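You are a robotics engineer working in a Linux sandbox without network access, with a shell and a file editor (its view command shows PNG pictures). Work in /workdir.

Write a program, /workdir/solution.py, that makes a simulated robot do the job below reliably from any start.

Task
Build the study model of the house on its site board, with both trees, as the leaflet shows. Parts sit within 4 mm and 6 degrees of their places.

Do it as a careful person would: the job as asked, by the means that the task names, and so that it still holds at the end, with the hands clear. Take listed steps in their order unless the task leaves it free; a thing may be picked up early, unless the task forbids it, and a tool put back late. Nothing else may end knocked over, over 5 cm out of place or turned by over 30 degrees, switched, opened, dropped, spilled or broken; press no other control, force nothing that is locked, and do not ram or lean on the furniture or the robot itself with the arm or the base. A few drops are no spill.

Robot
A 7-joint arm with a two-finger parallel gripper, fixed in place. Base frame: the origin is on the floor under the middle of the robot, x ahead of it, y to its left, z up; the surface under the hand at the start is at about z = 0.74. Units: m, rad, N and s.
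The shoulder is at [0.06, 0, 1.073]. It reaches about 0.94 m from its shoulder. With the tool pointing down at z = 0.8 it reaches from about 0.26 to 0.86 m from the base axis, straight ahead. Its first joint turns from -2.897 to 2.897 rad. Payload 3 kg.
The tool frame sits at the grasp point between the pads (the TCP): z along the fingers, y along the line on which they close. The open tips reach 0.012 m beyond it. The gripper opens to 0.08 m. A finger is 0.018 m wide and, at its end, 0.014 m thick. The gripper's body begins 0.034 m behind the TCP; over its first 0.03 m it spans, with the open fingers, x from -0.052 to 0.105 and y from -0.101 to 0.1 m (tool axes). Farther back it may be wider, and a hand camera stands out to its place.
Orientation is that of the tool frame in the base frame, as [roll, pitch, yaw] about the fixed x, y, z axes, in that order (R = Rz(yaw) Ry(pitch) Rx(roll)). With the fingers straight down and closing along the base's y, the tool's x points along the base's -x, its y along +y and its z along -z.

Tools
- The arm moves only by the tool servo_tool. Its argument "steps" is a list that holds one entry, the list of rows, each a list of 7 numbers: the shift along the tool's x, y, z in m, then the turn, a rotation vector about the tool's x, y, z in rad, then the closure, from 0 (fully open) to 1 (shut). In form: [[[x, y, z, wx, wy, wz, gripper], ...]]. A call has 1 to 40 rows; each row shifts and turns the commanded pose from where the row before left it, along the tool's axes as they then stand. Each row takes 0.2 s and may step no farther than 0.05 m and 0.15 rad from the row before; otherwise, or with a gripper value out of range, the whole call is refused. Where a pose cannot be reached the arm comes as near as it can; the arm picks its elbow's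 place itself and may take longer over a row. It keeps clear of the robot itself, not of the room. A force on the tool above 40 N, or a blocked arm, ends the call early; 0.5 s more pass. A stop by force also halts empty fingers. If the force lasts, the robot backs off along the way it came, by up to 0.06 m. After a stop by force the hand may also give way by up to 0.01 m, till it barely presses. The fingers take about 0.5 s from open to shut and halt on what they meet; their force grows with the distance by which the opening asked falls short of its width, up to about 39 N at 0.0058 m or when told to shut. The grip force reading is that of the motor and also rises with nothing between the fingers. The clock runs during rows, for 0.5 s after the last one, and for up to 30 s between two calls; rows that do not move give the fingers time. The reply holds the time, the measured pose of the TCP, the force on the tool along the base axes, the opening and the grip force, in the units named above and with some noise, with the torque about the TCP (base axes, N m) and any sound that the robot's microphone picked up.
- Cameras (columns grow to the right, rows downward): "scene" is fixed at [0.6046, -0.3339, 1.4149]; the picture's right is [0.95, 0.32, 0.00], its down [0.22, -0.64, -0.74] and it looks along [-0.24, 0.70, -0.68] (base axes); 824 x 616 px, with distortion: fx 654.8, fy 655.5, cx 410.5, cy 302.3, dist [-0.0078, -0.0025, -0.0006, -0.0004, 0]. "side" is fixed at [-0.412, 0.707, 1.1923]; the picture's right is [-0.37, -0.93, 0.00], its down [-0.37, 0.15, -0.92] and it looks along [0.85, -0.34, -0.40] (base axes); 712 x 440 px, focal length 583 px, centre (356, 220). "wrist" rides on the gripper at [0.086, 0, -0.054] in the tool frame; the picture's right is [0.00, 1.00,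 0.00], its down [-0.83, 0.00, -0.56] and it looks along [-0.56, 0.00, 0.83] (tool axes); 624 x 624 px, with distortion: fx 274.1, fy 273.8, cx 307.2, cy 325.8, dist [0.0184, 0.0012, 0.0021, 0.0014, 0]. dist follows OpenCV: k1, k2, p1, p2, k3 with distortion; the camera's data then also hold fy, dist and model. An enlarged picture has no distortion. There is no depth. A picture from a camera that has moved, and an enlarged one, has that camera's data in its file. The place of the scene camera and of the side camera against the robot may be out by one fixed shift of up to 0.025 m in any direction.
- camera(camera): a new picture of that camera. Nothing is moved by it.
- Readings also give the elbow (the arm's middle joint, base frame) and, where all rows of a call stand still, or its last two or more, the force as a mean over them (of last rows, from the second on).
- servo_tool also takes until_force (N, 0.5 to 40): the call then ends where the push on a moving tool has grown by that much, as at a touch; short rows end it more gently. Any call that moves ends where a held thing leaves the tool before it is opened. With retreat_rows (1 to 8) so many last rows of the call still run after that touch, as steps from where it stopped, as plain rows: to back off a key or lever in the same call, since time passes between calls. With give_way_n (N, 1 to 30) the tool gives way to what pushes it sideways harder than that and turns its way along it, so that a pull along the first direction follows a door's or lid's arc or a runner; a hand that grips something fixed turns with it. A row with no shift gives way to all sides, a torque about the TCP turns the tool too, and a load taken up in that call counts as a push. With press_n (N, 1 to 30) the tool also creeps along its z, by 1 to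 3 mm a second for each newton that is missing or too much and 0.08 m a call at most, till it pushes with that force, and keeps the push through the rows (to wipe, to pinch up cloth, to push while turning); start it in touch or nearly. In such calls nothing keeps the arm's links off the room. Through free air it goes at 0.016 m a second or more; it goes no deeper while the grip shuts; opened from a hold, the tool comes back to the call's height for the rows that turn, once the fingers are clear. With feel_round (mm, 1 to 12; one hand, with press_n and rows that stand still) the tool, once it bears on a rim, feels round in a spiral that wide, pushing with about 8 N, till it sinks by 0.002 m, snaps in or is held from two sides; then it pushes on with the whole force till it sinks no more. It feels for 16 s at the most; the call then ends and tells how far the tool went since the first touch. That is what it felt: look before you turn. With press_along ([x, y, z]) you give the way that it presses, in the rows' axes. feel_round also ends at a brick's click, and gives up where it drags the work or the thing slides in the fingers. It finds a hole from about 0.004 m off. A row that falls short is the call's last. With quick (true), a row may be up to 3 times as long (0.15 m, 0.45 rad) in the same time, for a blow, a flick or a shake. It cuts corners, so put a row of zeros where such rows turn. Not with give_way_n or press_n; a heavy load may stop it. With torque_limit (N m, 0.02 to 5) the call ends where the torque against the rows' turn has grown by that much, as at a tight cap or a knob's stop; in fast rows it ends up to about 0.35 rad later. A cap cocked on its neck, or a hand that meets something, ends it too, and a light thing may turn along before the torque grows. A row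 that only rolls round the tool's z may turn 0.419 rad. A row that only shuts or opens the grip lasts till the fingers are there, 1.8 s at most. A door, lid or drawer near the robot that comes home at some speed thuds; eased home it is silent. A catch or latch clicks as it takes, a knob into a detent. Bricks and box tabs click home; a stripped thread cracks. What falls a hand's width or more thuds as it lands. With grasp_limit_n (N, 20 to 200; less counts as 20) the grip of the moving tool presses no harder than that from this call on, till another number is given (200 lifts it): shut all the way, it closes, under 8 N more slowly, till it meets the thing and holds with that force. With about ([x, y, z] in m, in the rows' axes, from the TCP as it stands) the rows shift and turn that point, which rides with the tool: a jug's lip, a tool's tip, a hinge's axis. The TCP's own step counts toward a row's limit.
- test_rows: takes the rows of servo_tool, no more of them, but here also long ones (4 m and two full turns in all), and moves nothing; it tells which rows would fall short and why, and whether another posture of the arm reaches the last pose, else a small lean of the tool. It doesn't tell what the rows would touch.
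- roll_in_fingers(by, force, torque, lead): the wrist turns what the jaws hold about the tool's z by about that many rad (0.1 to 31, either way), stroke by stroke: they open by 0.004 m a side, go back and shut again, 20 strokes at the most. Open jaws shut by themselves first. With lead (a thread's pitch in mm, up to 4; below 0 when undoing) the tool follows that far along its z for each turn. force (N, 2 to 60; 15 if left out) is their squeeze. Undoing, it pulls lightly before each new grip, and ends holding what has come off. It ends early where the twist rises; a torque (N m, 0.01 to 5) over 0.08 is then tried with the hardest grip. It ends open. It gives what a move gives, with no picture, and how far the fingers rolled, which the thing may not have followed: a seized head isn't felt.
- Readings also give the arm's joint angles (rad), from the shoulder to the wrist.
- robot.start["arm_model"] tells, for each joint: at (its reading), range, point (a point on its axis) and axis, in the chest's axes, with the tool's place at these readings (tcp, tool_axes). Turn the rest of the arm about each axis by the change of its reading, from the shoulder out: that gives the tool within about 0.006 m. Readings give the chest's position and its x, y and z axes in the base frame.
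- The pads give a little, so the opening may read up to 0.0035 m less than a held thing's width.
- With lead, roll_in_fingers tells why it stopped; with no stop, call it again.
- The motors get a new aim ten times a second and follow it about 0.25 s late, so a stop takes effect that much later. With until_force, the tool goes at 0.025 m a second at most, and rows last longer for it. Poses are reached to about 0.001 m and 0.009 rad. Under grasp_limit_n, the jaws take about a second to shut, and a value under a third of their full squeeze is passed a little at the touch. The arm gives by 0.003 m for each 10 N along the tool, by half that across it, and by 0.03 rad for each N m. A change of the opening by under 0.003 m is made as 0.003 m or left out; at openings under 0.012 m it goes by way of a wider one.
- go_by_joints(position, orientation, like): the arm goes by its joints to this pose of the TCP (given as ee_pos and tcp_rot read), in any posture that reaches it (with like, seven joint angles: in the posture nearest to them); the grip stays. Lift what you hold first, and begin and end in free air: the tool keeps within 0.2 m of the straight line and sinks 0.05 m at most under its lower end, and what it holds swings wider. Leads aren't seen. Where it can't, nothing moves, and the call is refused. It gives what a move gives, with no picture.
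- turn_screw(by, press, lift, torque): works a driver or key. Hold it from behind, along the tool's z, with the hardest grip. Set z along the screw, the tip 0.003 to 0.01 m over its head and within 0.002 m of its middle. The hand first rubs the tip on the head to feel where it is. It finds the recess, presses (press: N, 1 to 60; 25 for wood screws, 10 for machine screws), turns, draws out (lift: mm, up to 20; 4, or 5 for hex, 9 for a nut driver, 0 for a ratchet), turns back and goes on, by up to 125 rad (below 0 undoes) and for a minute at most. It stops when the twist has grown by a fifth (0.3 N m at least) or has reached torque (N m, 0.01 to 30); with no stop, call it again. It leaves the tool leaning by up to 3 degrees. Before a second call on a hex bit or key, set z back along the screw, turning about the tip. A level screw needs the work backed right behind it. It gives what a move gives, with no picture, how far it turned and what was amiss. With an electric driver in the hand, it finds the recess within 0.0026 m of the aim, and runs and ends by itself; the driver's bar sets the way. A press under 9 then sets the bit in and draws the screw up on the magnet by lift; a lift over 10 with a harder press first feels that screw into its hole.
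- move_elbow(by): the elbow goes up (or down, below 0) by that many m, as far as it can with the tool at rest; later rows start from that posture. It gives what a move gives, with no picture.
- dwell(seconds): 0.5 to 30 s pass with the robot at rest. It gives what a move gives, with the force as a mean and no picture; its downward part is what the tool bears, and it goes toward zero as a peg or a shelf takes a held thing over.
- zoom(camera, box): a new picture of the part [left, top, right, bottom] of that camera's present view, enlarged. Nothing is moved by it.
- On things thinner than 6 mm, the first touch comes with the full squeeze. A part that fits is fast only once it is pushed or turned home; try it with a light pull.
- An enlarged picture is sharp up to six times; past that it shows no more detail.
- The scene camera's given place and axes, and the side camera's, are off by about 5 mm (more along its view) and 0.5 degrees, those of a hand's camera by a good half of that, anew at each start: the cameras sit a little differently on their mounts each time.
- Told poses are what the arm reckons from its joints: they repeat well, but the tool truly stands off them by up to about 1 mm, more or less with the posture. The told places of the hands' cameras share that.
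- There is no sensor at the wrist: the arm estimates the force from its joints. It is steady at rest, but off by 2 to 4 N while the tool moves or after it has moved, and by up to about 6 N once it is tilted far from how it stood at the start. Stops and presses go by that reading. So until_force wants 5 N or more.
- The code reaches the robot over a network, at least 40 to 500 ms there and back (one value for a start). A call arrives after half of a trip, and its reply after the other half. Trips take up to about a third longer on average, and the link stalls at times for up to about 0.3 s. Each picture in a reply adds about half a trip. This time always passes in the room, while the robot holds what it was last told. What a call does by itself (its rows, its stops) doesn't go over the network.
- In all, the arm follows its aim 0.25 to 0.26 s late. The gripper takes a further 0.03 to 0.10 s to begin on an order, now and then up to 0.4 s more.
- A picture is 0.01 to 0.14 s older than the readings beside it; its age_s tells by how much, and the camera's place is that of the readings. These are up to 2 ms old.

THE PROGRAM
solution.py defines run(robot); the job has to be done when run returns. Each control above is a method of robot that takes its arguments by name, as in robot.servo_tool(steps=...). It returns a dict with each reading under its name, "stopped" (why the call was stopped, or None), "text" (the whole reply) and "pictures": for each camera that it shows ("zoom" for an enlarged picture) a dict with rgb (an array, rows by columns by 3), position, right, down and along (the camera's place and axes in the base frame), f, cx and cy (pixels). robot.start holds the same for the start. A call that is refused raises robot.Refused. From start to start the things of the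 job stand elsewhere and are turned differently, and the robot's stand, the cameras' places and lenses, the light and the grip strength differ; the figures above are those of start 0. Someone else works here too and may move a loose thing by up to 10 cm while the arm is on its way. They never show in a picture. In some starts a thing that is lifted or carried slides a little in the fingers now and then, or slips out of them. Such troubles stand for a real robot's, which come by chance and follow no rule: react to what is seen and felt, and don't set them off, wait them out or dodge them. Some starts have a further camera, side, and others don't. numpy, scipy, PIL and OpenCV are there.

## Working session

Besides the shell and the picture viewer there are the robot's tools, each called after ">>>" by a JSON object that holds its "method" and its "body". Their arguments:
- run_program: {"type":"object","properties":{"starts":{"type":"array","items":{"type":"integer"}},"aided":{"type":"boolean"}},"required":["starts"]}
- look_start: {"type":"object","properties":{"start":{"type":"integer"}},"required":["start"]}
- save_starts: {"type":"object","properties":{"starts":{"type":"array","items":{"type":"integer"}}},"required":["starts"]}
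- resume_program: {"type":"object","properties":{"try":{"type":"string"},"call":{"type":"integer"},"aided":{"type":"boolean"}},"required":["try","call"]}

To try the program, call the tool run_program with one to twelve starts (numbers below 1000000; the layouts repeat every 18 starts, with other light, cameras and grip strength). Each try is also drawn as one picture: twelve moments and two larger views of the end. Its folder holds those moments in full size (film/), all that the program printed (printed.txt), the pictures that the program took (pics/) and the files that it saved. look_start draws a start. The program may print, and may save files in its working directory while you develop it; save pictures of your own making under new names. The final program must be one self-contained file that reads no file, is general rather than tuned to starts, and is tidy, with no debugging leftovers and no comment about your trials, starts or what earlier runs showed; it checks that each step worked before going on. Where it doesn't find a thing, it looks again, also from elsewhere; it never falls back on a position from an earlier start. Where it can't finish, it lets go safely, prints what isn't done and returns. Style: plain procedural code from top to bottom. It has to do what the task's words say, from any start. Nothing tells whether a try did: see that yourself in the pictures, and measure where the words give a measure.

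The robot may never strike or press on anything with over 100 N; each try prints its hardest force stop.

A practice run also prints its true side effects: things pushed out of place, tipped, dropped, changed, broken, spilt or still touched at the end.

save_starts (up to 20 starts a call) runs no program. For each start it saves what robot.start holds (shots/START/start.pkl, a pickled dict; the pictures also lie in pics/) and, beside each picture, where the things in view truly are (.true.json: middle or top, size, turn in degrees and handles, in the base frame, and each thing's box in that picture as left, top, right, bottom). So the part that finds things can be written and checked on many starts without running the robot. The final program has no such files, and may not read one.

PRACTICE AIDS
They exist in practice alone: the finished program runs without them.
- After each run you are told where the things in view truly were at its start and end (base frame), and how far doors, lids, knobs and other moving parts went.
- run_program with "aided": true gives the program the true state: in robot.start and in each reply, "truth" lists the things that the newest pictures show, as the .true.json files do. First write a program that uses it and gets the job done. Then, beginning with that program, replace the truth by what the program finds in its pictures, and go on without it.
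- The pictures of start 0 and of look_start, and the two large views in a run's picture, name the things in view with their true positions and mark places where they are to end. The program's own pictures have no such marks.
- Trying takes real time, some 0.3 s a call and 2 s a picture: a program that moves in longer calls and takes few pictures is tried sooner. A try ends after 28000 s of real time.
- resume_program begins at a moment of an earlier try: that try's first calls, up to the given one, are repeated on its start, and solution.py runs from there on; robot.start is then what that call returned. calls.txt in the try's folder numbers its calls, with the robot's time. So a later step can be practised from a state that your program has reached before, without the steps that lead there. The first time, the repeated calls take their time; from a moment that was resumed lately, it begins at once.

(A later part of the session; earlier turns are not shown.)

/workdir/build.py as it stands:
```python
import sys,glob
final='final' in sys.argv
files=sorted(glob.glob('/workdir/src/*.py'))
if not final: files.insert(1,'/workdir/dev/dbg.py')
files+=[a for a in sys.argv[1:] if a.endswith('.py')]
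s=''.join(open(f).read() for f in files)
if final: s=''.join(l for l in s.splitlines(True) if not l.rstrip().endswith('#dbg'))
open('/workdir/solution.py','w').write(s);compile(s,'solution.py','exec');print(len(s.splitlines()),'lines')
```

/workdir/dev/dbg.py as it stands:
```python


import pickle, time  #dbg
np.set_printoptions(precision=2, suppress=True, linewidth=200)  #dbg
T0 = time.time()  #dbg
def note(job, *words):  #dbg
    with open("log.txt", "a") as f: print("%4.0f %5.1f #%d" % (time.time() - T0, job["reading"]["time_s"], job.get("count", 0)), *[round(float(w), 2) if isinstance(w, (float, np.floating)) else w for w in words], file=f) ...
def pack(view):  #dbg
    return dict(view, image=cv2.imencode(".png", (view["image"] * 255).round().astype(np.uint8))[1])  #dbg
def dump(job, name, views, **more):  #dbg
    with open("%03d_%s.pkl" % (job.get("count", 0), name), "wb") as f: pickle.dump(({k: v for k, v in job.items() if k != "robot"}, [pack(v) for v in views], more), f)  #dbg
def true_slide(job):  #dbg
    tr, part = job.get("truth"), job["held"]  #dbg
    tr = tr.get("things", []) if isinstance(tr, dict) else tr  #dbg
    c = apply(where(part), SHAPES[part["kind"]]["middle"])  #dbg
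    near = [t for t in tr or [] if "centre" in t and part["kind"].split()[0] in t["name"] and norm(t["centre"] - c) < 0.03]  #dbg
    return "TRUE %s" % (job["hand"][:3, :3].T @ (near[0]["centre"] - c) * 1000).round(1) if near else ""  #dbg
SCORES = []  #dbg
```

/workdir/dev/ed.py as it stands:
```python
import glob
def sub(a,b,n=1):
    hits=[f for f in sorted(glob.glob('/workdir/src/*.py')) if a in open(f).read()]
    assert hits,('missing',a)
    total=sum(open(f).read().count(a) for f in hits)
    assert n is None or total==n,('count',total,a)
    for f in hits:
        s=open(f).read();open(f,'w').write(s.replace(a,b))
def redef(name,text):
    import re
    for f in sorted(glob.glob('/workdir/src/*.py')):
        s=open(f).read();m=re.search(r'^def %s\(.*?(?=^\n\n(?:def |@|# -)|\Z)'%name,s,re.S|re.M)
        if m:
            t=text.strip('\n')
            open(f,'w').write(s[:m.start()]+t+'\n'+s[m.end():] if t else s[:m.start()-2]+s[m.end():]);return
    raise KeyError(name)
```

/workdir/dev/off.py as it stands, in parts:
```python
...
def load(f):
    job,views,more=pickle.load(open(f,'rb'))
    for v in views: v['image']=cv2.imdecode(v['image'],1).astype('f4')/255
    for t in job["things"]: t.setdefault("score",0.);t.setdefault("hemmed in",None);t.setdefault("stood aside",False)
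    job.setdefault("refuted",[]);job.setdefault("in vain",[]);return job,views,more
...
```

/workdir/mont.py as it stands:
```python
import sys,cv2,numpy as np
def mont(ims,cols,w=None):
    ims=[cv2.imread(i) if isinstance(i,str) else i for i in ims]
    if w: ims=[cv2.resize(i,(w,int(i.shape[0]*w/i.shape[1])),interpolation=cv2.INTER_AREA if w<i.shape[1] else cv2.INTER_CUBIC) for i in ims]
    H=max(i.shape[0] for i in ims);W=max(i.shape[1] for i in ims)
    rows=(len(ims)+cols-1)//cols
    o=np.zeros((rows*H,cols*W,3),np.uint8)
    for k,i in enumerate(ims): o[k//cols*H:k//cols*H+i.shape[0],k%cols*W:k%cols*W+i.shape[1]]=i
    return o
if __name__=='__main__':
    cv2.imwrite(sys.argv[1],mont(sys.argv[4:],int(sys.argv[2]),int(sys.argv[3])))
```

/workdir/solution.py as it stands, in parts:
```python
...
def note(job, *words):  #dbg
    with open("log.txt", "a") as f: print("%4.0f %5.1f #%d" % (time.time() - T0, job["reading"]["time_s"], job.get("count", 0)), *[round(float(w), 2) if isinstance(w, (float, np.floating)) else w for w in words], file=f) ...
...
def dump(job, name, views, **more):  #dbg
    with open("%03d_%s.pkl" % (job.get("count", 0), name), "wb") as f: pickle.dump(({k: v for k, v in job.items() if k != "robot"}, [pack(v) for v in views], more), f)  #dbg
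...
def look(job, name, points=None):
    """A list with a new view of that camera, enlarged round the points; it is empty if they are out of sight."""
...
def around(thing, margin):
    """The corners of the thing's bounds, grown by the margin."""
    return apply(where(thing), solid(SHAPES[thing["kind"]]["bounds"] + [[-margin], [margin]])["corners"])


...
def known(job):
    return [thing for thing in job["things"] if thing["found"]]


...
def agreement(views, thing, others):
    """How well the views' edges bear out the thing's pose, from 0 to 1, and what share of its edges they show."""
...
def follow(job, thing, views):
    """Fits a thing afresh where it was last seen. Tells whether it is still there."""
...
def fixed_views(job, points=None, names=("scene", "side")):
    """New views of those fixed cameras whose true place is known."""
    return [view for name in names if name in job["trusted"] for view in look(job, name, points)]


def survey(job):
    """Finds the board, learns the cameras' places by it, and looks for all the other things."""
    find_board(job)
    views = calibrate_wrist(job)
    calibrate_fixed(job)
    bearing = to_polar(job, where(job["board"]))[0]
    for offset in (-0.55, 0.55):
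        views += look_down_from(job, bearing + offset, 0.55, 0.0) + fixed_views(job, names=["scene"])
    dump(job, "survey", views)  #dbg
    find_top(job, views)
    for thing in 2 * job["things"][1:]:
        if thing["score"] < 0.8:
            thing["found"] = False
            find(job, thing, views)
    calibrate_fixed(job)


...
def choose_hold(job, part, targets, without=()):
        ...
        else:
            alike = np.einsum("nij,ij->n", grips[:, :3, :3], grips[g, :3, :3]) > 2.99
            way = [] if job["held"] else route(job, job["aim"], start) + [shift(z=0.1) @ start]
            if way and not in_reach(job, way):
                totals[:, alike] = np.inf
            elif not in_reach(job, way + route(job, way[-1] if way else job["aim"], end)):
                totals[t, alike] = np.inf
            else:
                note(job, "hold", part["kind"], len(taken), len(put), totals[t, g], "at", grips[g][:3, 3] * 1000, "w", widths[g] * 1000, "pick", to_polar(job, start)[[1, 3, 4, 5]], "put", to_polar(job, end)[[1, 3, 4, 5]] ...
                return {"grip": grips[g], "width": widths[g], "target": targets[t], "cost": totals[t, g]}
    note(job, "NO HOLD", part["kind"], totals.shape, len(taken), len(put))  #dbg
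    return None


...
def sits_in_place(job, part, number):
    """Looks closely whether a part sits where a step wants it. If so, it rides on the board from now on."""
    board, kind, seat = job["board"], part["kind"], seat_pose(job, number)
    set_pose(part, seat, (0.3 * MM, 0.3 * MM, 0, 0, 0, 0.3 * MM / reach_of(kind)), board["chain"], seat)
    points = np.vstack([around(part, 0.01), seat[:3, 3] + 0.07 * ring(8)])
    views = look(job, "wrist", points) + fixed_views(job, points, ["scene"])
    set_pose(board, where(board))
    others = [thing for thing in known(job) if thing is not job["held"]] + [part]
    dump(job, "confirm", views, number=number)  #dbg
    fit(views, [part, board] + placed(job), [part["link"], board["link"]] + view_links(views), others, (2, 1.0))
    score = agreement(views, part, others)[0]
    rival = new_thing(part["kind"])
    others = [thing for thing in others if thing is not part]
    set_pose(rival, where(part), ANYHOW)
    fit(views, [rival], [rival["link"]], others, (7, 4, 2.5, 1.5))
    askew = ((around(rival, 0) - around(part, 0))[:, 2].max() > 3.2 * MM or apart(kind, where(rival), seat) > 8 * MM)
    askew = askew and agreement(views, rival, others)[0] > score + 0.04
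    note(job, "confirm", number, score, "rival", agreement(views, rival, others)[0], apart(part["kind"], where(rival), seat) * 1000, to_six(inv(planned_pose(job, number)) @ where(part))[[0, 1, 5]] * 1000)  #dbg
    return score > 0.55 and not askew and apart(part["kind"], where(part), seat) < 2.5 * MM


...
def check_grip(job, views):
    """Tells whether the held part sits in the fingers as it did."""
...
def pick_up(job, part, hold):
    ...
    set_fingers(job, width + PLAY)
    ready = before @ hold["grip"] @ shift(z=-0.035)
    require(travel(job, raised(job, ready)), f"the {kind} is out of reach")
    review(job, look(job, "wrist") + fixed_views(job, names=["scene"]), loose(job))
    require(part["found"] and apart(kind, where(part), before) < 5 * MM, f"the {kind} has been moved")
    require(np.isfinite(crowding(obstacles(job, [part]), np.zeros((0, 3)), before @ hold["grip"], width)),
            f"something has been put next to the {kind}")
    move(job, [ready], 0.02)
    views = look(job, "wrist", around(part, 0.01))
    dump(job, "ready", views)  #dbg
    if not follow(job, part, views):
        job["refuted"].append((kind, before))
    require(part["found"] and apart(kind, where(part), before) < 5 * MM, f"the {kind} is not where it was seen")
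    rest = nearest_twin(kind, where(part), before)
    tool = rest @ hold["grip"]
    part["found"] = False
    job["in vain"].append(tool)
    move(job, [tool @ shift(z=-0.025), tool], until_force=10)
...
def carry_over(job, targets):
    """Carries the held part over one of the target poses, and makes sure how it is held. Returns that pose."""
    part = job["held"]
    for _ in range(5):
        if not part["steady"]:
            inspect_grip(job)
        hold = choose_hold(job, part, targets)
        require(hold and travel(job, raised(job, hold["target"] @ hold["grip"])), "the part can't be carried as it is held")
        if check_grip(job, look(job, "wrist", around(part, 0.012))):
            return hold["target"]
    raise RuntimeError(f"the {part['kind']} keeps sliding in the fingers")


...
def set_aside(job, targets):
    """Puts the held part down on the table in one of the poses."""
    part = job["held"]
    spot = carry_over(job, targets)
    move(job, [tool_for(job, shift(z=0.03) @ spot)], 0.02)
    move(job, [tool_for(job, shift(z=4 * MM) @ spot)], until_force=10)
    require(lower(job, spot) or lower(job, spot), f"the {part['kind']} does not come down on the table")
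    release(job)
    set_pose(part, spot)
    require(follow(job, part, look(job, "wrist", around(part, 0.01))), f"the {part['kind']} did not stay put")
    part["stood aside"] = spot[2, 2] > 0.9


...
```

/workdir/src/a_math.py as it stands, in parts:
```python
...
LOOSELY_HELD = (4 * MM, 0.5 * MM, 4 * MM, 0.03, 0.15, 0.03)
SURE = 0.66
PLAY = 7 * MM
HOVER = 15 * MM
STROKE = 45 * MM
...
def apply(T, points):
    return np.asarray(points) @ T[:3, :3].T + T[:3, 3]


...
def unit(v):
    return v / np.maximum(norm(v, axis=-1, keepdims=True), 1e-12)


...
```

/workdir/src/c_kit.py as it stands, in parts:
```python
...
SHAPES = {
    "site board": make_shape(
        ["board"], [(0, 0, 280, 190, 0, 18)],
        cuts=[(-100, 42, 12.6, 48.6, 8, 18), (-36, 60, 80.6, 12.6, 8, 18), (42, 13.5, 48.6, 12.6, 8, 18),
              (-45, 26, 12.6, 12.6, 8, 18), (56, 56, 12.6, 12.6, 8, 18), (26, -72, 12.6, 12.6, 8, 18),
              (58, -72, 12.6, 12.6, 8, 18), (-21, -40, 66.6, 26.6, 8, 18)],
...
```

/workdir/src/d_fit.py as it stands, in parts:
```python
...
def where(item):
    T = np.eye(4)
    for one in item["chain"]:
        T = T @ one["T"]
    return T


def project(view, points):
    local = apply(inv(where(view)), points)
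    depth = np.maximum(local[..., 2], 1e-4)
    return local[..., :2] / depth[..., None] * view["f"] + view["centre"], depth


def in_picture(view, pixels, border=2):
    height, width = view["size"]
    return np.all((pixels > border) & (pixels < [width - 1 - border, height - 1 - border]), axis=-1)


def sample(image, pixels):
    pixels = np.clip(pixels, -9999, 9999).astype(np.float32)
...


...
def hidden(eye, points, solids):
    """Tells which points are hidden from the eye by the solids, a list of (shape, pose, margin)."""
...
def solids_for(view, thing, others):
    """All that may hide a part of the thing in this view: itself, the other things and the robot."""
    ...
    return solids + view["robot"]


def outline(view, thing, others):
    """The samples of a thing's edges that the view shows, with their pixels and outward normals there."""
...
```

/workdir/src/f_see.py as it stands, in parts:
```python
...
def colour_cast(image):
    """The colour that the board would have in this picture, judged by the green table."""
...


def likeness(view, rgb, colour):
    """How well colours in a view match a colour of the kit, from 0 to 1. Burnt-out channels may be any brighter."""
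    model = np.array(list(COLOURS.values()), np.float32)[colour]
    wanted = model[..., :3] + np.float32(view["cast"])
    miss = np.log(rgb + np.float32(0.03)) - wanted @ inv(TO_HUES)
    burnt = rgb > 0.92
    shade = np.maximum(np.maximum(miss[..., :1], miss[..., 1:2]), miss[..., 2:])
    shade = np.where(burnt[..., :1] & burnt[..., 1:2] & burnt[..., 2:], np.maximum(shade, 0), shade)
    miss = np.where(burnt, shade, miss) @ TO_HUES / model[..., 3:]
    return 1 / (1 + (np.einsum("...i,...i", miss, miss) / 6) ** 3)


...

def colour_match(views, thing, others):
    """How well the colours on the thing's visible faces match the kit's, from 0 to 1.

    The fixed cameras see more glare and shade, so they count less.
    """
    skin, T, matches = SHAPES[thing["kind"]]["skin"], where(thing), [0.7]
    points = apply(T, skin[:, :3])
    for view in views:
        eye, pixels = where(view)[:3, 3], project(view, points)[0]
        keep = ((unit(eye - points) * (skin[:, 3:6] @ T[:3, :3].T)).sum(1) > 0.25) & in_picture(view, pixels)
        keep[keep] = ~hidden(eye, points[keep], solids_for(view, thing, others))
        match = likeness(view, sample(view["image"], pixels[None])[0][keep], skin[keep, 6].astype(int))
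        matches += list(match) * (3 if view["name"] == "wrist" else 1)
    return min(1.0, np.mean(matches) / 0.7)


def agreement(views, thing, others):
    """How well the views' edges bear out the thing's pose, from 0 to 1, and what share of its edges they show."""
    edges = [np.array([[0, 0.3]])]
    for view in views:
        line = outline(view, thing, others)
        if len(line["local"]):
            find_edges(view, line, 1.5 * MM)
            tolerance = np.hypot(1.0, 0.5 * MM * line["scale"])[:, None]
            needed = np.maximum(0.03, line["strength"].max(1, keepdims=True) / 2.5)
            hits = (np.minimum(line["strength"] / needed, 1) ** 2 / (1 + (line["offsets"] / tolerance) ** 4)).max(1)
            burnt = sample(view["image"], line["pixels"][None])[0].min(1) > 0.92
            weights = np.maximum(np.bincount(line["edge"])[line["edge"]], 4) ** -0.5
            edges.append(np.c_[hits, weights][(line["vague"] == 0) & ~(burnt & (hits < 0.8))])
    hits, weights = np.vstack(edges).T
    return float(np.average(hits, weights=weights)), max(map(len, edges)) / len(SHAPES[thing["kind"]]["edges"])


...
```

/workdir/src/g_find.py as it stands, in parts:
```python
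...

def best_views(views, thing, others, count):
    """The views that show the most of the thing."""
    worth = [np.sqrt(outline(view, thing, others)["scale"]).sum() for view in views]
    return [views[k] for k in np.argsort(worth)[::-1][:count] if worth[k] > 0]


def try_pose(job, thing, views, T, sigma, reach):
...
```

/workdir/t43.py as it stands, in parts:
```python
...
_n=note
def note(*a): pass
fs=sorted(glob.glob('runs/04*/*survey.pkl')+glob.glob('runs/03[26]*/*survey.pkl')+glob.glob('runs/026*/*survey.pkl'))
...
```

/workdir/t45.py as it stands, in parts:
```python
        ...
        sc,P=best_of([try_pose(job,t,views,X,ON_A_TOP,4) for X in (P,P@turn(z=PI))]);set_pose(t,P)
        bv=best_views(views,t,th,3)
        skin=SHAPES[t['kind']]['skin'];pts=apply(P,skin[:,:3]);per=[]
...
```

```bash
cd /workdir; cat > t46.py <<'E'
exec(open('dev/off.py').read())
R=[]
for d in glob.glob('shots/*'):
    s=int(d.split('/')[1]);st=pickle.load(open(d+'/start.pkl','rb'))
    for n,p in st['pictures'].items():
        im=p['rgb'].astype('f4')/255;c=colour_cast(im)
        g=im.mean(2);noise=np.median(np.abs(g-cv2.blur(g,(3,3))))*255
        sharp=np.quantile(np.abs(cv2.Laplacian(cv2.GaussianBlur(g,(0,0),.6),-1)),.995)/np.quantile(np.abs(cv2.Laplacian(cv2.GaussianBlur(g,(0,0),2),-1)),.995)
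        R.append((n,s,*c,(im.min(2)>.92).mean(),noise,sharp,len(st['pictures'])))
for n in ('wrist','scene','side'):
    A=np.array([r[1:] for r in R if r[0]==n]);print(n,len(A))
    for k,name in ((1,'rg'),(2,'bg'),(3,'bright'),(4,'burnt'),(5,'noise'),(6,'sharp')):
        o=A[np.argsort(A[:,k])];f=lambda r:'%d%s:%.2f'%(r[0],'' if r[7]==3 else '*',r[k])
        print('  ',name,*map(f,o[:4]),'| med %.2f |'%np.median(A[:,k]),*map(f,o[-6:]))
E
python3 t46.py
```

```text
wrist 149
   rg 203:0.05 210:0.06 68:0.06 224:0.06 | med 0.13 | 208:0.18 18:0.18 29:0.19 271:0.19 25:0.20 36:0.22
   bg 271:-0.29 38:-0.29 36:-0.28 251:-0.28 | med -0.24 | 59:-0.21 210:-0.20 207:-0.20 203:-0.20 237:-0.19 68:-0.18
   bright 244:-0.72 24:-0.72 36:-0.71 247:-0.68 | med -0.47 | 31:-0.29 65:-0.29 267:-0.28 243:-0.26 49:-0.22 1:0.24
   burnt 219:0.00 84:0.00 251:0.00 64:0.00 | med 0.00 | 207:0.09 65:0.10 15:0.10 12:0.13 49:0.14 1:0.31
   noise 10:0.37 33:0.41 230:0.41 42:0.41 | med 0.70 | 239:1.33 49:1.37 203:1.41 19:1.41 270:1.44 5:1.44
   sharp 247:3.00 219:3.01 257:3.02 217:3.08 | med 5.15 | 49:7.42 237:7.45 243:7.49 207:7.62 26:7.75 240:8.09
scene 149
   rg 32:0.05 22:0.06 15:0.06 40:0.07 | med 0.14 | 4:0.18 234:0.18 84:0.18 236:0.18 241:0.18 277:0.19
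   bg 242:-0.28 253:-0.28 59:-0.28 72:-0.28 | med -0.24 | 63:-0.19 40:-0.19 69:-0.18 15:-0.18 22:-0.18 32:-0.18
   bright 35:-0.71 7:-0.58 36:-0.57 209:-0.57 | med -0.43 | 223:-0.27 10:-0.26 215:-0.24 16:-0.22 5:-0.17 17:-0.17
   burnt 75:0.00 212:0.00 243:0.00 238:0.00 | med 0.00 | 16:0.08 223:0.08 221:0.08 5:0.12 215:0.12 17:0.14
   noise 204:0.44 62:0.48 259:0.48 214:0.48 | med 0.89 | 203:1.48 41:1.48 74:1.52 55:1.56 278:1.59 217:1.59
   sharp 63:4.87 205:4.88 25:4.88 66:4.90 | med 6.62 | 70:8.41 219:8.42 242:8.43 6:8.50 216:8.50 264:8.91
side 149
   rg 270:0.00 23:0.05 0:0.06 3:0.06 | med 0.14 | 38:0.19 214:0.19 248:0.20 234:0.20 11:0.20 268:0.20
   bg 213:-0.29 11:-0.29 248:-0.29 8:-0.29 | med -0.24 | 33:-0.19 0:-0.19 25:-0.19 204:-0.19 4:-0.18 270:-0.18
   bright 11:-0.69 4:-0.69 31:-0.68 234:-0.68 | med -0.45 | 275:-0.26 228:-0.26 266:-0.25 263:-0.22 25:-0.19 218:-0.18
   burnt 274:0.00 213:0.00 30:0.00 269:0.00 | med 0.01 | 263:0.09 233:0.10 7:0.11 266:0.12 25:0.17 218:0.19
   noise 233:0.56 213:0.59 253:0.67 206:0.67 | med 1.22 | 222:1.89 49:1.93 255:1.93 16:1.96 73:2.00 236:2.04
   sharp 241:6.20 268:6.22 4:6.22 10:6.22 | med 9.83 | 224:13.17 56:13.40 201:13.41 248:13.48 19:13.63 66:13.76
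```

```bash
cd /workdir; cat > /tmp/e.py <<'E'
exec(open('/workdir/dev/ed.py').read())
redef('colour_match','''def burnt_out(view, pixels):
    """Tells at which pixels the picture is plain white."""
    return sample(view["image"], pixels[None])[0].min(1) > BURNT if len(pixels) else np.zeros(0, bool)


def colour_match(views, thing, others):
    """How well the colours on the thing's visible faces match the kit's, from 0 to 1.

    The fixed cameras see more glare and shade, so they count less; what is burnt out hardly counts.
    """
    skin, T, matches, weights = SHAPES[thing["kind"]]["skin"], where(thing), [0.7], [1.0]
    points = apply(T, skin[:, :3])
    for view in views:
        eye, pixels = where(view)[:3, 3], project(view, points)[0]
        keep = ((unit(eye - points) * (skin[:, 3:6] @ T[:3, :3].T)).sum(1) > 0.25) & in_picture(view, pixels)
        keep[keep] = ~hidden(eye, points[keep], solids_for(view, thing, others))
        matches += list(likeness(view, sample(view["image"], pixels[None])[0][keep], skin[keep, 6].astype(int)))
        weights += list(np.where(burnt_out(view, pixels[keep]), 0.2, 3 if view["name"] == "wrist" else 1))
    return min(1.0, np.average(matches, weights=weights) / 0.7)
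''')
sub('''            burnt = sample(view["image"], line["pixels"][None])[0].min(1) > 0.92
''','''            blank = burnt_out(view, line["pixels"]) & (hits < 0.8)
''')
sub('''~(burnt & (hits < 0.8))]''','''~blank]''')
sub('''burnt = rgb > 0.92''','''burnt = rgb > BURNT''')
sub('''SURE = 0.66
''','''SURE = 0.66
BURNT = 0.92
''')
redef('best_views','''def best_views(views, thing, others, count):
    """The views that show the most of the thing."""
    lines = [(view, outline(view, thing, others)) for view in views]
    worth = [np.sqrt(line["scale"]) @ (1 - 0.8 * burnt_out(view, line["pixels"])) for view, line in lines]
    return [views[k] for k in np.argsort(worth)[::-1][:count] if worth[k] > 0]
''')
E
python3 /tmp/e.py; sed -i "s/^fs=.*/fs=sorted(sum((glob.glob(f'runs\/{p}*\/*survey.pkl') for p in sys.argv[2:]),[]))/; s/def note(\*a): pass/if not os.environ.get('V'):\n    def note(*a): pass/" t43.py; V=1 python3 t43.py 0 043_start1 | cut -c1-150
```

```text
    fit leaflet [0.52, 0.42, 0.42] [0.76 0.74 0.67] [538.44 620.06 742.01] up [0.   0.87 0.49]
    fit wall rack [0.68, 0.62, 0.52] [0.85 0.85 0.84] [181.81 713.95 740.01] up [-0.  0.  1.]
    fit column rack [0.66, 0.62, 0.61] [0.88 0.68 0.68] [614.88 310.86 740.01] up [0. 0. 1.]
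    fit blue wall [] [0.96 0.08 0.05] [129.53 651.34 746.01] up [-0.  0.  1.]
    fit red wall [] [0.91 0.03 0.  ] [167.52 752.97 746.01] up [-0.  0.  1.]
    fit window wall [] [0.96 0.  ] [248.27 737.5  746.01] up [-0.  0.  1.]
    fit column [] [0.9 0. ] [554.58 290.5  746.01] up [0. 0. 1.]
    fit column [] [0.92 0.87 0.  ] [586.55 252.64 746.01] up [0. 0. 1.]
    fit column [] [0.91 0.87 0.  ] [628.43 288.31 746.01] up [0. 0. 1.]
    fit column [] [0.87 0.87 0.  ] [595.8  326.02 746.01] up [0. 0. 1.]
    fit staircase [0.43, 0.39, 0.38] [0.93 0.78 0.67] [665.2   82.56 740.01] up [0. 0. 1.]
    fit long slab [0.68, 0.66, 0.59] [0.97 0.59 0.59] [546.8  167.78 740.01] up [-0.  0.  1.]
    fit terrace slab [0.68, 0.67, 0.63] [0.77 0.77 0.77] [  1.32 615.57 740.01] up [0. 0. 1.]
    fit notched wall [] [0.96 0.   0.  ] [195.88 674.65 746.01] up [-0.  0.  1.]
    fit notched wall [] [0.96 0.   0.  ] [102.2  730.3  746.01] up [-0.  0.  1.]
    fit beam [0.67, 0.57, 0.51] [0.96 0.  ] [212.05 354.95 740.01] up [-0. -0.  1.]
    fit beam [0.57, 0.41, 0.39] [0.91 0.  ] [396.51 214.34 740.01] up [-0.  0.  1.]
    fit roof [0.47, 0.36, 0.34] [0.96 0.  ] [473.02 123.57 740.01] up [-0. -0.  1.]
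    fit tree [0.57, 0.44, 0.24] [0.96 0.  ] [724.87 425.67 740.01] up [-0.  0.  1.]
    fit tree [0.44, 0.24, 0.23] [0.95 0.  ] [737.6  234.49 740.01] up [-0.  0.  1.]
    fit leaflet [0.52, 0.42, 0.42] [0.76 0.74 0.67] [538.44 620.06 742.01] up [0.   0.87 0.49]
    fit terrace slab [0.68, 0.67, 0.63] [0.77 0.77 0.77] [  1.32 615.57 740.01] up [0. 0. 1.]
1 ['wall 0.94 flip 0.79 n5', 'colu 0.89 flip 0.69 n4'] [] 56
```

```bash
cd /workdir; cat > /tmp/e.py <<'E'
exec(open('/workdir/dev/ed.py').read())
sub('''def survey(job):''','''def close_views(job, points):
    """A new view of the wrist camera round the points, and one of the scene camera if the former is dazzled."""
    return look(job, "wrist", points) + fixed_views(job, points, ["scene"] if job["casts"]["wrist"][2] > -0.1 else [])


def survey(job):''')
sub('''    views = look(job, "wrist", around(part, 0.01))
    dump(job, "ready"''','''    views = close_views(job, around(part, 0.01))
    dump(job, "ready"''')
sub('''        if check_grip(job, look(job, "wrist", around(part, 0.012))):''','''        views = close_views(job, around(part, 0.012))
        note(job, "carry board", *agreement(views, job["board"], known(job)))  #dbg
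        if check_grip(job, views):''')
sub('''    views = look(job, "wrist", points)
    if not check_grip(job, views):
        return None
    views += fixed_views(''','''    views = close_views(job, points)
    if not check_grip(job, views):
        return None
    views = views[:1] + fixed_views(''')
sub('''follow(job, part, look(job, "wrist", around(part, 0.01)))''','''follow(job, part, close_views(job, around(part, 0.01)))''')
sub('''                note(job, "hold", part["kind"]''','''                if len(targets) > 1 or targets[0] is not T and norm(targets[0] - T) > 1e-9: note(job, "hold", part["kind"]''')
E
python3 /tmp/e.py; cat > dev/noside.py <<'E'
_new_job = new_job
def new_job(robot):
    job = _new_job(robot)
    if colour_cast(robot.start["pictures"]["wrist"]["rgb"].astype(np.float32) / 255)[2] < 0:
        job["fixed"].pop("side", None)
        print("no side camera")
    return job
E
python3 build.py dev/noside.py; tail -12 solution.py; python3 -c "import solution"; cp solution.py /tmp/sol_noside.py
```

```text
2033 lines
        attempt(job, free_hand)
        attempt(job, stand_back)
        print("actions", actions, "time", round(time.time() - T0), "pics", job["count"])  #dbg
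    if open_steps(job):
        print(f"Gave up: {job['trouble']}. Not done: {', '.join(PARTS[number] for number in open_steps(job))}.")
_new_job = new_job
def new_job(robot):
    job = _new_job(robot)
    if colour_cast(robot.start["pictures"]["wrist"]["rgb"].astype(np.float32) / 255)[2] < 0:
        job["fixed"].pop("side", None)
        print("no side camera")
    return job
```

>>> {"method": "run_program", "body": {"starts": [1,247,219,244,243,215,35,203,257,218]}}

```text
start 1: the program ran to its end; ended at 1405 s after 972 calls; force stops 0; side effects: none; picture: runs/048_start1/film.png
truly, at the start (base frame, m): site board middle [0.374, 0.468, 0.749], turned -59.0 degrees; window wall middle [0.249, 0.737, 0.778], turned -71.0 degrees; red wall middle [0.169, 0.753, 0.778], turned -71.0 degrees; blue wall middle [0.131, 0.651, 0.778], turned -71.0 degrees; model column middle [0.555, 0.29, 0.782], turned -50.0 degrees; model column middle [0.587, 0.251, 0.782], turned -50.0 degrees; model column middle [0.597, 0.325, 0.782], turned -50.0 degrees; model column middle [0.629, 0.287, 0.782], turned -50.0 degrees; model staircase middle [0.667, 0.082, 0.778], turned 29.0 degrees; long floor slab middle [0.548, 0.166, 0.746], turned -47.0 degrees; terrace slab middle [0.002, 0.615, 0.746], turned -22.0 degrees; notched wall middle [0.197, 0.674, 0.772], turned -71.0 degrees; notched wall middle [0.103, 0.73, 0.772], turned -71.0 degrees; roof beam middle [0.213, 0.354, 0.748], turned -43.0 degrees; roof beam middle [0.397, 0.213, 0.748], turned -140.0 degrees; roof slab middle [0.474, 0.122, 0.757], turned -38.0 degrees
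truly, at the end (base frame, m): site board middle [0.374, 0.468, 0.749], turned -59.0 degrees; window wall middle [0.408, 0.53, 0.78], turned -59.0 degrees; red wall middle [0.359, 0.576, 0.78], turned -149.0 degrees; blue wall middle [0.408, 0.439, 0.78], turned -59.0 degrees; model column middle [0.343, 0.381, 0.784], turned -59.0 degrees; model column middle [0.451, 0.449, 0.784], turned 31.0 degrees; model column middle [0.374, 0.52, 0.784], turned -59.0 degrees; model column middle [0.326, 0.409, 0.784], turned -59.0 degrees; model staircase middle [0.33, 0.465, 0.786], turned -59.0 degrees; long floor slab middle [0.401, 0.507, 0.818], turned -59.0 degrees; terrace slab middle [0.365, 0.414, 0.818], turned -59.0 degrees; notched wall middle [0.368, 0.563, 0.843], turned -149.0 degrees; notched wall middle [0.424, 0.469, 0.843], turned -149.0 degrees; roof beam middle [0.384, 0.508, 0.868], turned -59.0 degrees; roof beam middle [0.409, 0.524, 0.868], turned -59.0 degrees; roof slab middle [0.397, 0.516, 0.882], turned 121.0 degrees
actions [1, 1, 1, 1, 1, 1, 1, 1, 1, 1, 1, 1, 1, 1, 1, 1, 1] time 1685 pics 308

start 247: the program ran to its end; ended at 1898 s after 1358 calls; force stops 0; side effects: none; picture: runs/048_start247/film.png
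truly, at the start (base frame, m): site board middle [0.383, 0.428, 0.749], turned 135.0 degrees; window wall middle [0.262, 0.697, 0.778], turned -42.0 degrees; red wall middle [0.183, 0.673, 0.778], turned -42.0 degrees; blue wall middle [0.199, 0.565, 0.778], turned -42.0 degrees; model column middle [0.537, 0.236, 0.782], turned -45.0 degrees; model column middle [0.572, 0.201, 0.782], turned -45.0 degrees; model column middle [0.576, 0.275, 0.782], turned -45.0 degrees; model column middle [0.611, 0.24, 0.782], turned -45.0 degrees; model staircase middle [0.652, 0.135, 0.778], turned -147.0 degrees; long floor slab middle [0.532, 0.088, 0.746], turned 128.0 degrees; terrace slab middle [0.06, 0.419, 0.746], turned -125.0 degrees; notched wall middle [0.246, 0.617, 0.772], turned -42.0 degrees; notched wall middle [0.137, 0.621, 0.772], turned -42.0 degrees; roof beam middle [0.226, 0.286, 0.748], turned -2.0 degrees; roof beam middle [0.389, 0.19, 0.748], turned -81.0 degrees; roof slab middle [0.479, 0.02, 0.757], turned -47.0 degrees
truly, at the end (base frame, m): site board middle [0.383, 0.428, 0.749], turned 135.0 degrees; window wall middle [0.366, 0.361, 0.78], turned -45.0 degrees; red wall middle [0.424, 0.328, 0.78], turned 45.0 degrees; blue wall middle [0.345, 0.449, 0.78], turned -45.0 degrees; model column middle [0.394, 0.52, 0.784], turned 45.0 degrees; model column middle [0.304, 0.429, 0.784], turned -46.0 degrees; model column middle [0.417, 0.497, 0.784], turned 134.0 degrees; model column middle [0.396, 0.378, 0.784], turned 134.0 degrees; model staircase middle [0.427, 0.442, 0.786], turned 135.0 degrees; long floor slab middle [0.367, 0.385, 0.818], turned 135.0 degrees; terrace slab middle [0.38, 0.484, 0.818], turned 135.0 degrees; notched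 wall middle [0.413, 0.338, 0.843], turned 45.0 degrees; notched wall middle [0.336, 0.417, 0.843], turned 45.0 degrees; roof beam middle [0.385, 0.388, 0.868], turned -45.0 degrees; roof beam middle [0.364, 0.367, 0.868], turned -46.0 degrees; roof slab middle [0.374, 0.378, 0.882], turned -46.0 degrees
no side camera
actions [1, 1, 1, 1, 1, 2, 5, 1, 1, 1, 1, 1, 1, 1, 1, 1, 1] time 2320 pics 325

start 219: the program ran to its end; ended at 1372 s after 1100 calls; force stops 0; side effects: none; picture: runs/048_start219/film.png
truly, at the start (base frame, m): site board middle [0.451, 0.48, 0.749], turned -56.0 degrees; window wall middle [0.335, 0.736, 0.778], turned -60.0 degrees; red wall middle [0.253, 0.738, 0.778], turned -60.0 degrees; blue wall middle [0.234, 0.63, 0.778], turned -60.0 degrees; model column middle [0.603, 0.299, 0.782], turned -39.0 degrees; model column middle [0.642, 0.268, 0.782], turned -39.0 degrees; model column middle [0.637, 0.342, 0.782], turned -39.0 degrees; model column middle [0.676, 0.311, 0.782], turned -39.0 degrees; model staircase middle [0.726, 0.222, 0.778], turned 46.0 degrees; long floor slab middle [0.59, 0.207, 0.746], turned -49.0 degrees; terrace slab middle [0.157, 0.539, 0.746], turned 60.0 degrees; notched wall middle [0.295, 0.665, 0.772], turned -60.0 degrees; notched wall middle [0.193, 0.703, 0.772], turned -60.0 degrees; roof beam middle [0.277, 0.361, 0.748], turned 113.0 degrees; roof beam middle [0.397, 0.33, 0.748], turned -49.0 degrees; roof slab middle [0.557, 0.112, 0.757], turned -53.0 degrees
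truly, at the end (base frame, m): site board middle [0.451, 0.48, 0.749], turned -56.0 degrees; window wall middle [0.48, 0.544, 0.78], turned -56.0 degrees; red wall middle [0.429, 0.587, 0.78], turned 34.0 degrees; blue wall middle [0.486, 0.454, 0.78], turned 124.0 degrees; model column middle [0.447, 0.532, 0.784], turned -56.0 degrees; model column middle [0.424, 0.392, 0.784], turned -56.0 degrees; model column middle [0.529, 0.466, 0.784], turned 34.0 degrees; model column middle [0.406, 0.419, 0.784], turned 34.0 degrees; model staircase middle [0.406, 0.476, 0.786], turned -56.0 degrees; long floor slab middle [0.474, 0.521, 0.818], turned -55.0 degrees; terrace slab middle [0.445, 0.427, 0.818], turned -55.0 degrees; notched wall middle [0.499, 0.484, 0.843], turned -146.0 degrees; notched wall middle [0.437, 0.575, 0.843], turned 35.0 degrees; roof beam middle [0.456, 0.52, 0.868], turned 124.0 degrees; roof beam middle [0.481, 0.538, 0.868], turned -55.0 degrees; roof slab middle [0.468, 0.53, 0.882], turned 125.0 degrees
no side camera
actions [3, 1, 2, 1, 1, 1, 1, 1, 1, 1, 1, 1, 1, 1, 1, 1, 1] time 1602 pics 262

start 244: the program ran to its end; ended at 1342 s after 1230 calls; force stops 0; side effects: none; picture: runs/048_start244/film.png
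truly, at the start (base frame, m): site board middle [0.452, 0.407, 0.749], turned 55.0 degrees; window wall middle [0.38, 0.66, 0.778], turned -52.0 degrees; red wall middle [0.299, 0.649, 0.778], turned -52.0 degrees; blue wall middle [0.296, 0.54, 0.778], turned -52.0 degrees; model column middle [0.576, 0.287, 0.782], turned -61.0 degrees; model column middle [0.6, 0.243, 0.782], turned -61.0 degrees; model column middle [0.624, 0.314, 0.782], turned -61.0 degrees; model column middle [0.648, 0.27, 0.782], turned -61.0 degrees; model staircase middle [0.846, 0.124, 0.778], turned 24.0 degrees; long floor slab middle [0.707, 0.027, 0.746], turned -136.0 degrees; terrace slab middle [0.064, 0.533, 0.746], turned 94.0 degrees; notched wall middle [0.351, 0.583, 0.772], turned -52.0 degrees; notched wall middle [0.244, 0.606, 0.772], turned -52.0 degrees; roof beam middle [0.254, 0.323, 0.748], turned -26.0 degrees; roof beam middle [0.405, 0.153, 0.748], turned -42.0 degrees; roof slab middle [0.562, 0.148, 0.757], turned 120.0 degrees
truly, at the end (base frame, m): site board middle [0.452, 0.407, 0.749], turned 55.0 degrees; window wall middle [0.382, 0.412, 0.78], turned 55.0 degrees; red wall middle [0.36, 0.349, 0.78], turned 145.0 degrees; blue wall middle [0.465, 0.45, 0.78], turned -125.0 degrees; model column middle [0.405, 0.385, 0.784], turned -125.0 degrees; model column middle [0.526, 0.387, 0.784], turned -125.0 degrees; model column middle [0.438, 0.485, 0.784], turned -125.0 degrees; model column middle [0.544, 0.414, 0.784], turned 55.0 degrees; model staircase middle [0.473, 0.367, 0.786], turned 55.0 degrees; long floor slab middle [0.407, 0.415, 0.818], turned 55.0 degrees; terrace slab middle [0.506, 0.421, 0.818], turned -125.0 degrees; notched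 wall middle [0.369, 0.362, 0.843], turned 145.0 degrees; notched wall middle [0.432, 0.453, 0.843], turned 145.0 degrees; roof beam middle [0.388, 0.416, 0.868], turned 55.0 degrees; roof beam middle [0.413, 0.399, 0.868], turned -125.0 degrees; roof slab middle [0.401, 0.408, 0.882], turned 55.0 degrees
no side camera
actions [1, 1, 1, 1, 1, 1, 1, 1, 1, 4, 1, 1, 1, 2, 1, 1, 1] time 1727 pics 286

start 243: the program ran to its end; ended at 1524 s after 1200 calls; force stops 0; side effects: none; picture: runs/048_start243/film.png
truly, at the start (base frame, m): site board middle [0.374, 0.443, 0.749], turned 136.0 degrees; window wall middle [0.266, 0.74, 0.778], turned -67.0 degrees; red wall middle [0.186, 0.752, 0.778], turned -67.0 degrees; blue wall middle [0.154, 0.647, 0.778], turned -67.0 degrees; model column middle [0.564, 0.271, 0.782], turned -54.0 degrees; model column middle [0.593, 0.231, 0.782], turned -54.0 degrees; model column middle [0.608, 0.304, 0.782], turned -54.0 degrees; model column middle [0.638, 0.263, 0.782], turned -54.0 degrees; model staircase middle [0.783, 0.26, 0.778], turned 53.0 degrees; long floor slab middle [0.552, 0.17, 0.746], turned -48.0 degrees; terrace slab middle [0.049, 0.61, 0.746], turned 43.0 degrees; notched wall middle [0.218, 0.674, 0.772], turned -67.0 degrees; notched wall middle [0.121, 0.724, 0.772], turned -67.0 degrees; roof beam middle [0.204, 0.359, 0.748], turned -55.0 degrees; roof beam middle [0.354, 0.233, 0.748], turned 141.0 degrees; roof slab middle [0.48, 0.098, 0.757], turned -66.0 degrees
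truly, at the end (base frame, m): site board middle [0.374, 0.443, 0.749], turned 136.0 degrees; window wall middle [0.358, 0.375, 0.78], turned 137.0 degrees; red wall middle [0.417, 0.344, 0.78], turned -134.0 degrees; blue wall middle [0.334, 0.462, 0.78], turned -44.0 degrees; model column middle [0.381, 0.535, 0.784], turned -45.0 degrees; model column middle [0.295, 0.441, 0.784], turned 47.0 degrees; model column middle [0.389, 0.393, 0.784], turned 137.0 degrees; model column middle [0.405, 0.513, 0.784], turned -133.0 degrees; model staircase middle [0.417, 0.458, 0.786], turned 136.0 degrees; long floor slab middle [0.36, 0.399, 0.818], turned 137.0 degrees; terrace slab middle [0.369, 0.498, 0.818], turned 137.0 degrees; notched wall middle [0.408, 0.355, 0.843], turned 46.0 degrees; notched wall middle [0.328, 0.431, 0.843], turned 47.0 degrees; roof beam middle [0.358, 0.382, 0.868], turned 137.0 degrees; roof beam middle [0.378, 0.404, 0.868], turned -43.0 degrees; roof slab middle [0.368, 0.393, 0.882], turned 137.0 degrees
no side camera
actions [1, 1, 1, 3, 1, 2, 3, 1, 1, 1, 1, 1, 1, 1, 1, 1, 1] time 1828 pics 307

start 215: the program ran to its end; ended at 2078 s after 1581 calls; force stops 0; side effects: none; picture: runs/048_start215/film.png
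truly, at the start (base frame, m): site board middle [0.532, -0.097, 0.749], turned -88.0 degrees; window wall middle [0.603, 0.189, 0.778], turned -97.0 degrees; red wall middle [0.539, 0.239, 0.778], turned -97.0 degrees; blue wall middle [0.459, 0.165, 0.778], turned -97.0 degrees; model column middle [0.488, -0.329, 0.782], turned -90.0 degrees; model column middle [0.488, -0.379, 0.782], turned -90.0 degrees; model column middle [0.543, -0.329, 0.782], turned -90.0 degrees; model column middle [0.543, -0.379, 0.782], turned -90.0 degrees; model staircase middle [0.579, -0.492, 0.778], turned -78.0 degrees; long floor slab middle [0.398, -0.398, 0.746], turned -87.0 degrees; terrace slab middle [0.345, 0.272, 0.746], turned -8.0 degrees; notched wall middle [0.529, 0.156, 0.772], turned -97.0 degrees; notched wall middle [0.469, 0.248, 0.772], turned -97.0 degrees; roof beam middle [0.379, -0.062, 0.748], turned -67.0 degrees; roof beam middle [0.3, -0.05, 0.748], turned -80.0 degrees; roof slab middle [0.314, -0.428, 0.757], turned -90.0 degrees
truly, at the end (base frame, m): site board middle [0.533, -0.097, 0.749], turned -88.0 degrees; window wall middle [0.592, -0.059, 0.78], turned -88.0 degrees; red wall middle [0.571, 0.004, 0.78], turned -178.0 degrees; blue wall middle [0.548, -0.139, 0.78], turned -88.0 degrees; model column middle [0.557, -0.051, 0.784], turned -88.0 degrees; model column middle [0.463, -0.158, 0.784], turned 1.0 degrees; model column middle [0.591, -0.151, 0.784], turned 2.0 degrees; model column middle [0.461, -0.126, 0.784], turned 2.0 degrees; model staircase middle [0.492, -0.078, 0.786], turned -88.0 degrees; long floor slab middle [0.574, -0.076, 0.818], turned -87.0 degrees; terrace slab middle [0.498, -0.141, 0.818], turned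 -88.0 degrees; notched wall middle [0.571, -0.011, 0.843], turned -177.0 degrees; notched wall middle [0.576, -0.121, 0.843], turned -177.0 degrees; roof beam middle [0.559, -0.066, 0.868], turned 93.0 degrees; roof beam middle [0.588, -0.065, 0.868], turned -87.0 degrees; roof slab middle [0.574, -0.065, 0.882], turned -87.0 degrees
no side camera
actions [1, 1, 1, 1, 1, 4, 9, 1, 1, 1, 1, 1, 1, 1, 1, 1, 1] time 2650 pics 374

start 35: the program ran to its end; ended at 915 s after 849 calls; force stops 0; side effects: none; picture: runs/048_start35/film.png
truly, at the start (base frame, m): site board middle [0.532, -0.097, 0.749], turned -88.0 degrees; window wall middle [0.603, 0.189, 0.778], turned -97.0 degrees; red wall middle [0.539, 0.239, 0.778], turned -97.0 degrees; blue wall middle [0.459, 0.165, 0.778], turned -97.0 degrees; model column middle [0.488, -0.329, 0.782], turned -90.0 degrees; model column middle [0.488, -0.379, 0.782], turned -90.0 degrees; model column middle [0.543, -0.329, 0.782], turned -90.0 degrees; model column middle [0.543, -0.379, 0.782], turned -90.0 degrees; model staircase middle [0.579, -0.492, 0.778], turned -78.0 degrees; long floor slab middle [0.398, -0.398, 0.746], turned -87.0 degrees; terrace slab middle [0.345, 0.272, 0.746], turned -8.0 degrees; notched wall middle [0.529, 0.156, 0.772], turned -97.0 degrees; notched wall middle [0.469, 0.248, 0.772], turned -97.0 degrees; roof beam middle [0.379, -0.062, 0.748], turned -67.0 degrees; roof beam middle [0.3, -0.05, 0.748], turned -80.0 degrees; roof slab middle [0.314, -0.428, 0.757], turned -90.0 degrees
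truly, at the end (base frame, m): site board middle [0.533, -0.097, 0.749], turned -88.0 degrees; window wall middle [0.591, -0.059, 0.78], turned -88.0 degrees; red wall middle [0.571, 0.004, 0.78], turned 2.0 degrees; blue wall middle [0.548, -0.139, 0.78], turned -88.0 degrees; model column middle [0.557, -0.051, 0.784], turned -88.0 degrees; model column middle [0.461, -0.126, 0.784], turned -177.0 degrees; model column middle [0.591, -0.151, 0.784], turned -178.0 degrees; model column middle [0.463, -0.158, 0.784], turned 92.0 degrees; model staircase middle [0.492, -0.078, 0.786], turned -88.0 degrees; long floor slab middle [0.575, -0.076, 0.818], turned -88.0 degrees; terrace slab middle [0.498, -0.14, 0.818], turned -88.0 degrees; notched wall middle [0.573, -0.011, 0.843], turned -178.0 degrees; notched wall middle [0.576, -0.121, 0.843], turned -178.0 degrees; roof beam middle [0.56, -0.067, 0.868], turned -88.0 degrees; roof beam middle [0.59, -0.065, 0.868], turned 92.0 degrees; roof slab middle [0.574, -0.066, 0.882], turned 92.0 degrees
no side camera
actions [1, 1, 1, 1, 1, 1, 1, 1, 1, 1, 1, 1, 1, 1, 1, 1, 1] time 1140 pics 203

start 203: the program ran to its end; ended at 1655 s after 1359 calls; force stops 0; side effects: none; picture: runs/048_start203/film.png
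truly, at the start (base frame, m): site board middle [0.495, -0.032, 0.749], turned -95.0 degrees; window wall middle [0.607, 0.253, 0.778], turned -105.0 degrees; red wall middle [0.55, 0.313, 0.778], turned -105.0 degrees; blue wall middle [0.461, 0.25, 0.778], turned -105.0 degrees; model column middle [0.482, -0.282, 0.782], turned -88.0 degrees; model column middle [0.484, -0.332, 0.782], turned -88.0 degrees; model column middle [0.537, -0.279, 0.782], turned -88.0 degrees; model column middle [0.539, -0.329, 0.782], turned -88.0 degrees; model staircase middle [0.694, -0.381, 0.778], turned -6.0 degrees; long floor slab middle [0.407, -0.361, 0.746], turned -92.0 degrees; terrace slab middle [0.328, 0.235, 0.746], turned 164.0 degrees; notched wall middle [0.528, 0.232, 0.772], turned -105.0 degrees; notched wall middle [0.483, 0.331, 0.772], turned -105.0 degrees; roof beam middle [0.329, -0.01, 0.748], turned 95.0 degrees; roof beam middle [0.285, -0.041, 0.748], turned 98.0 degrees; roof slab middle [0.314, -0.304, 0.757], turned 105.0 degrees
truly, at the end (base frame, m): site board middle [0.495, -0.032, 0.749], turned -95.0 degrees; window wall middle [0.558, -0.001, 0.78], turned -94.0 degrees; red wall middle [0.545, 0.065, 0.78], turned -5.0 degrees; blue wall middle [0.505, -0.075, 0.78], turned -95.0 degrees; model column middle [0.525, 0.011, 0.784], turned -95.0 degrees; model column middle [0.421, -0.052, 0.784], turned -5.0 degrees; model column middle [0.547, -0.091, 0.784], turned -5.0 degrees; model column middle [0.419, -0.084, 0.784], turned -95.0 degrees; model staircase middle [0.456, -0.007, 0.786], turned -95.0 degrees; long floor slab middle [0.539, -0.015, 0.818], turned -95.0 degrees; terrace slab middle [0.456, -0.07, 0.818], turned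 -95.0 degrees; notched wall middle [0.545, 0.05, 0.843], turned -5.0 degrees; notched wall middle [0.536, -0.059, 0.843], turned 175.0 degrees; roof beam middle [0.525, -0.004, 0.868], turned -95.0 degrees; roof beam middle [0.556, -0.006, 0.868], turned -95.0 degrees; roof slab middle [0.541, -0.005, 0.882], turned -95.0 degrees
no side camera
actions [1, 1, 1, 1, 1, 1, 3, 2, 1, 1, 1, 1, 1, 4, 1, 1, 1] time 2020 pics 307

start 257: the program ran to its end; ended at 3331 s after 2468 calls; force stops 0; side effects: none; picture: runs/048_start257/film.png
truly, at the start (base frame, m): site board middle [0.495, -0.032, 0.749], turned -95.0 degrees; window wall middle [0.607, 0.253, 0.778], turned -105.0 degrees; red wall middle [0.55, 0.312, 0.778], turned -105.0 degrees; blue wall middle [0.461, 0.25, 0.778], turned -105.0 degrees; model column middle [0.482, -0.282, 0.782], turned -88.0 degrees; model column middle [0.484, -0.332, 0.782], turned -88.0 degrees; model column middle [0.537, -0.28, 0.782], turned -88.0 degrees; model column middle [0.539, -0.33, 0.782], turned -88.0 degrees; model staircase middle [0.694, -0.381, 0.778], turned -6.0 degrees; long floor slab middle [0.406, -0.361, 0.746], turned -92.0 degrees; terrace slab middle [0.328, 0.235, 0.746], turned 164.0 degrees; notched wall middle [0.528, 0.231, 0.772], turned -105.0 degrees; notched wall middle [0.483, 0.331, 0.772], turned -105.0 degrees; roof beam middle [0.329, -0.01, 0.748], turned 95.0 degrees; roof beam middle [0.285, -0.041, 0.748], turned 98.0 degrees; roof slab middle [0.314, -0.304, 0.757], turned 105.0 degrees
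truly, at the end (base frame, m): site board middle [0.495, -0.032, 0.749], turned -95.0 degrees; window wall middle [0.557, -0.001, 0.78], turned -95.0 degrees; red wall middle [0.545, 0.064, 0.78], turned 175.0 degrees; blue wall middle [0.505, -0.075, 0.78], turned -95.0 degrees; model column middle [0.547, -0.092, 0.784], turned -5.0 degrees; model column middle [0.418, -0.083, 0.784], turned 85.0 degrees; model column middle [0.525, 0.011, 0.784], turned -95.0 degrees; model column middle [0.421, -0.052, 0.784], turned -5.0 degrees; model staircase middle [0.457, -0.008, 0.786], turned -95.0 degrees; long floor slab middle [0.54, -0.016, 0.818], turned -95.0 degrees; terrace slab middle [0.456, -0.07, 0.818], turned -94.0 degrees; notched wall middle [0.545, 0.049, 0.843], turned -5.0 degrees; notched wall middle [0.536, -0.061, 0.843], turned 175.0 degrees; roof beam middle [0.526, -0.005, 0.868], turned -95.0 degrees; roof beam middle [0.556, -0.008, 0.868], turned 85.0 degrees; roof slab middle [0.541, -0.006, 0.882], turned -95.0 degrees
no side camera
actions [1, 1, 1, 1, 1, 1, 1, 1, 1, 1, 1, 1, 5, 1, 1, 1, 1] time 4282 pics 576

start 218: the program ran to its end; ended at 1793 s after 1687 calls; force stops 0; side effects: none; picture: runs/048_start218/film.png
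truly, at the start (base frame, m): site board middle [0.548, 0.39, 0.749], turned -47.0 degrees; window wall middle [0.41, 0.666, 0.778], turned -62.0 degrees; red wall middle [0.328, 0.67, 0.778], turned -62.0 degrees; blue wall middle [0.306, 0.563, 0.778], turned -62.0 degrees; model column middle [0.688, 0.21, 0.782], turned -48.0 degrees; model column middle [0.721, 0.172, 0.782], turned -48.0 degrees; model column middle [0.729, 0.246, 0.782], turned -48.0 degrees; model column middle [0.762, 0.209, 0.782], turned -48.0 degrees; model staircase middle [0.906, 0.205, 0.778], turned 103.0 degrees; long floor slab middle [0.687, 0.076, 0.746], turned -40.0 degrees; terrace slab middle [0.213, 0.486, 0.746], turned -92.0 degrees; notched wall middle [0.368, 0.596, 0.772], turned -62.0 degrees; notched wall middle [0.266, 0.637, 0.772], turned -62.0 degrees; roof beam middle [0.385, 0.301, 0.748], turned -86.0 degrees; roof beam middle [0.532, 0.168, 0.748], turned -3.0 degrees; roof slab middle [0.625, 0.014, 0.757], turned 142.0 degrees
truly, at the end (base frame, m): site board middle [0.548, 0.39, 0.749], turned -47.0 degrees; window wall middle [0.567, 0.458, 0.78], turned -47.0 degrees; red wall middle [0.511, 0.492, 0.78], turned 43.0 degrees; blue wall middle [0.587, 0.369, 0.78], turned -47.0 degrees; model column middle [0.536, 0.441, 0.784], turned -47.0 degrees; model column middle [0.513, 0.322, 0.784], turned -137.0 degrees; model column middle [0.627, 0.388, 0.784], turned 43.0 degrees; model column middle [0.535, 0.299, 0.784], turned 133.0 degrees; model staircase middle [0.504, 0.379, 0.786], turned -47.0 degrees; long floor slab middle [0.566, 0.435, 0.818], turned -47.0 degrees; terrace slab middle [0.551, 0.335, 0.818], turned -47.0 degrees; notched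 wall middle [0.597, 0.402, 0.843], turned -137.0 degrees; notched wall middle [0.521, 0.482, 0.843], turned -137.0 degrees; roof beam middle [0.57, 0.453, 0.868], turned -47.0 degrees; roof beam middle [0.548, 0.432, 0.868], turned -47.0 degrees; roof slab middle [0.559, 0.443, 0.882], turned 133.0 degrees
no side camera
actions [1, 1, 1, 1, 1, 1, 1, 4, 1, 1, 1, 1, 3, 1, 1, 1, 1] time 2396 pics 379
```

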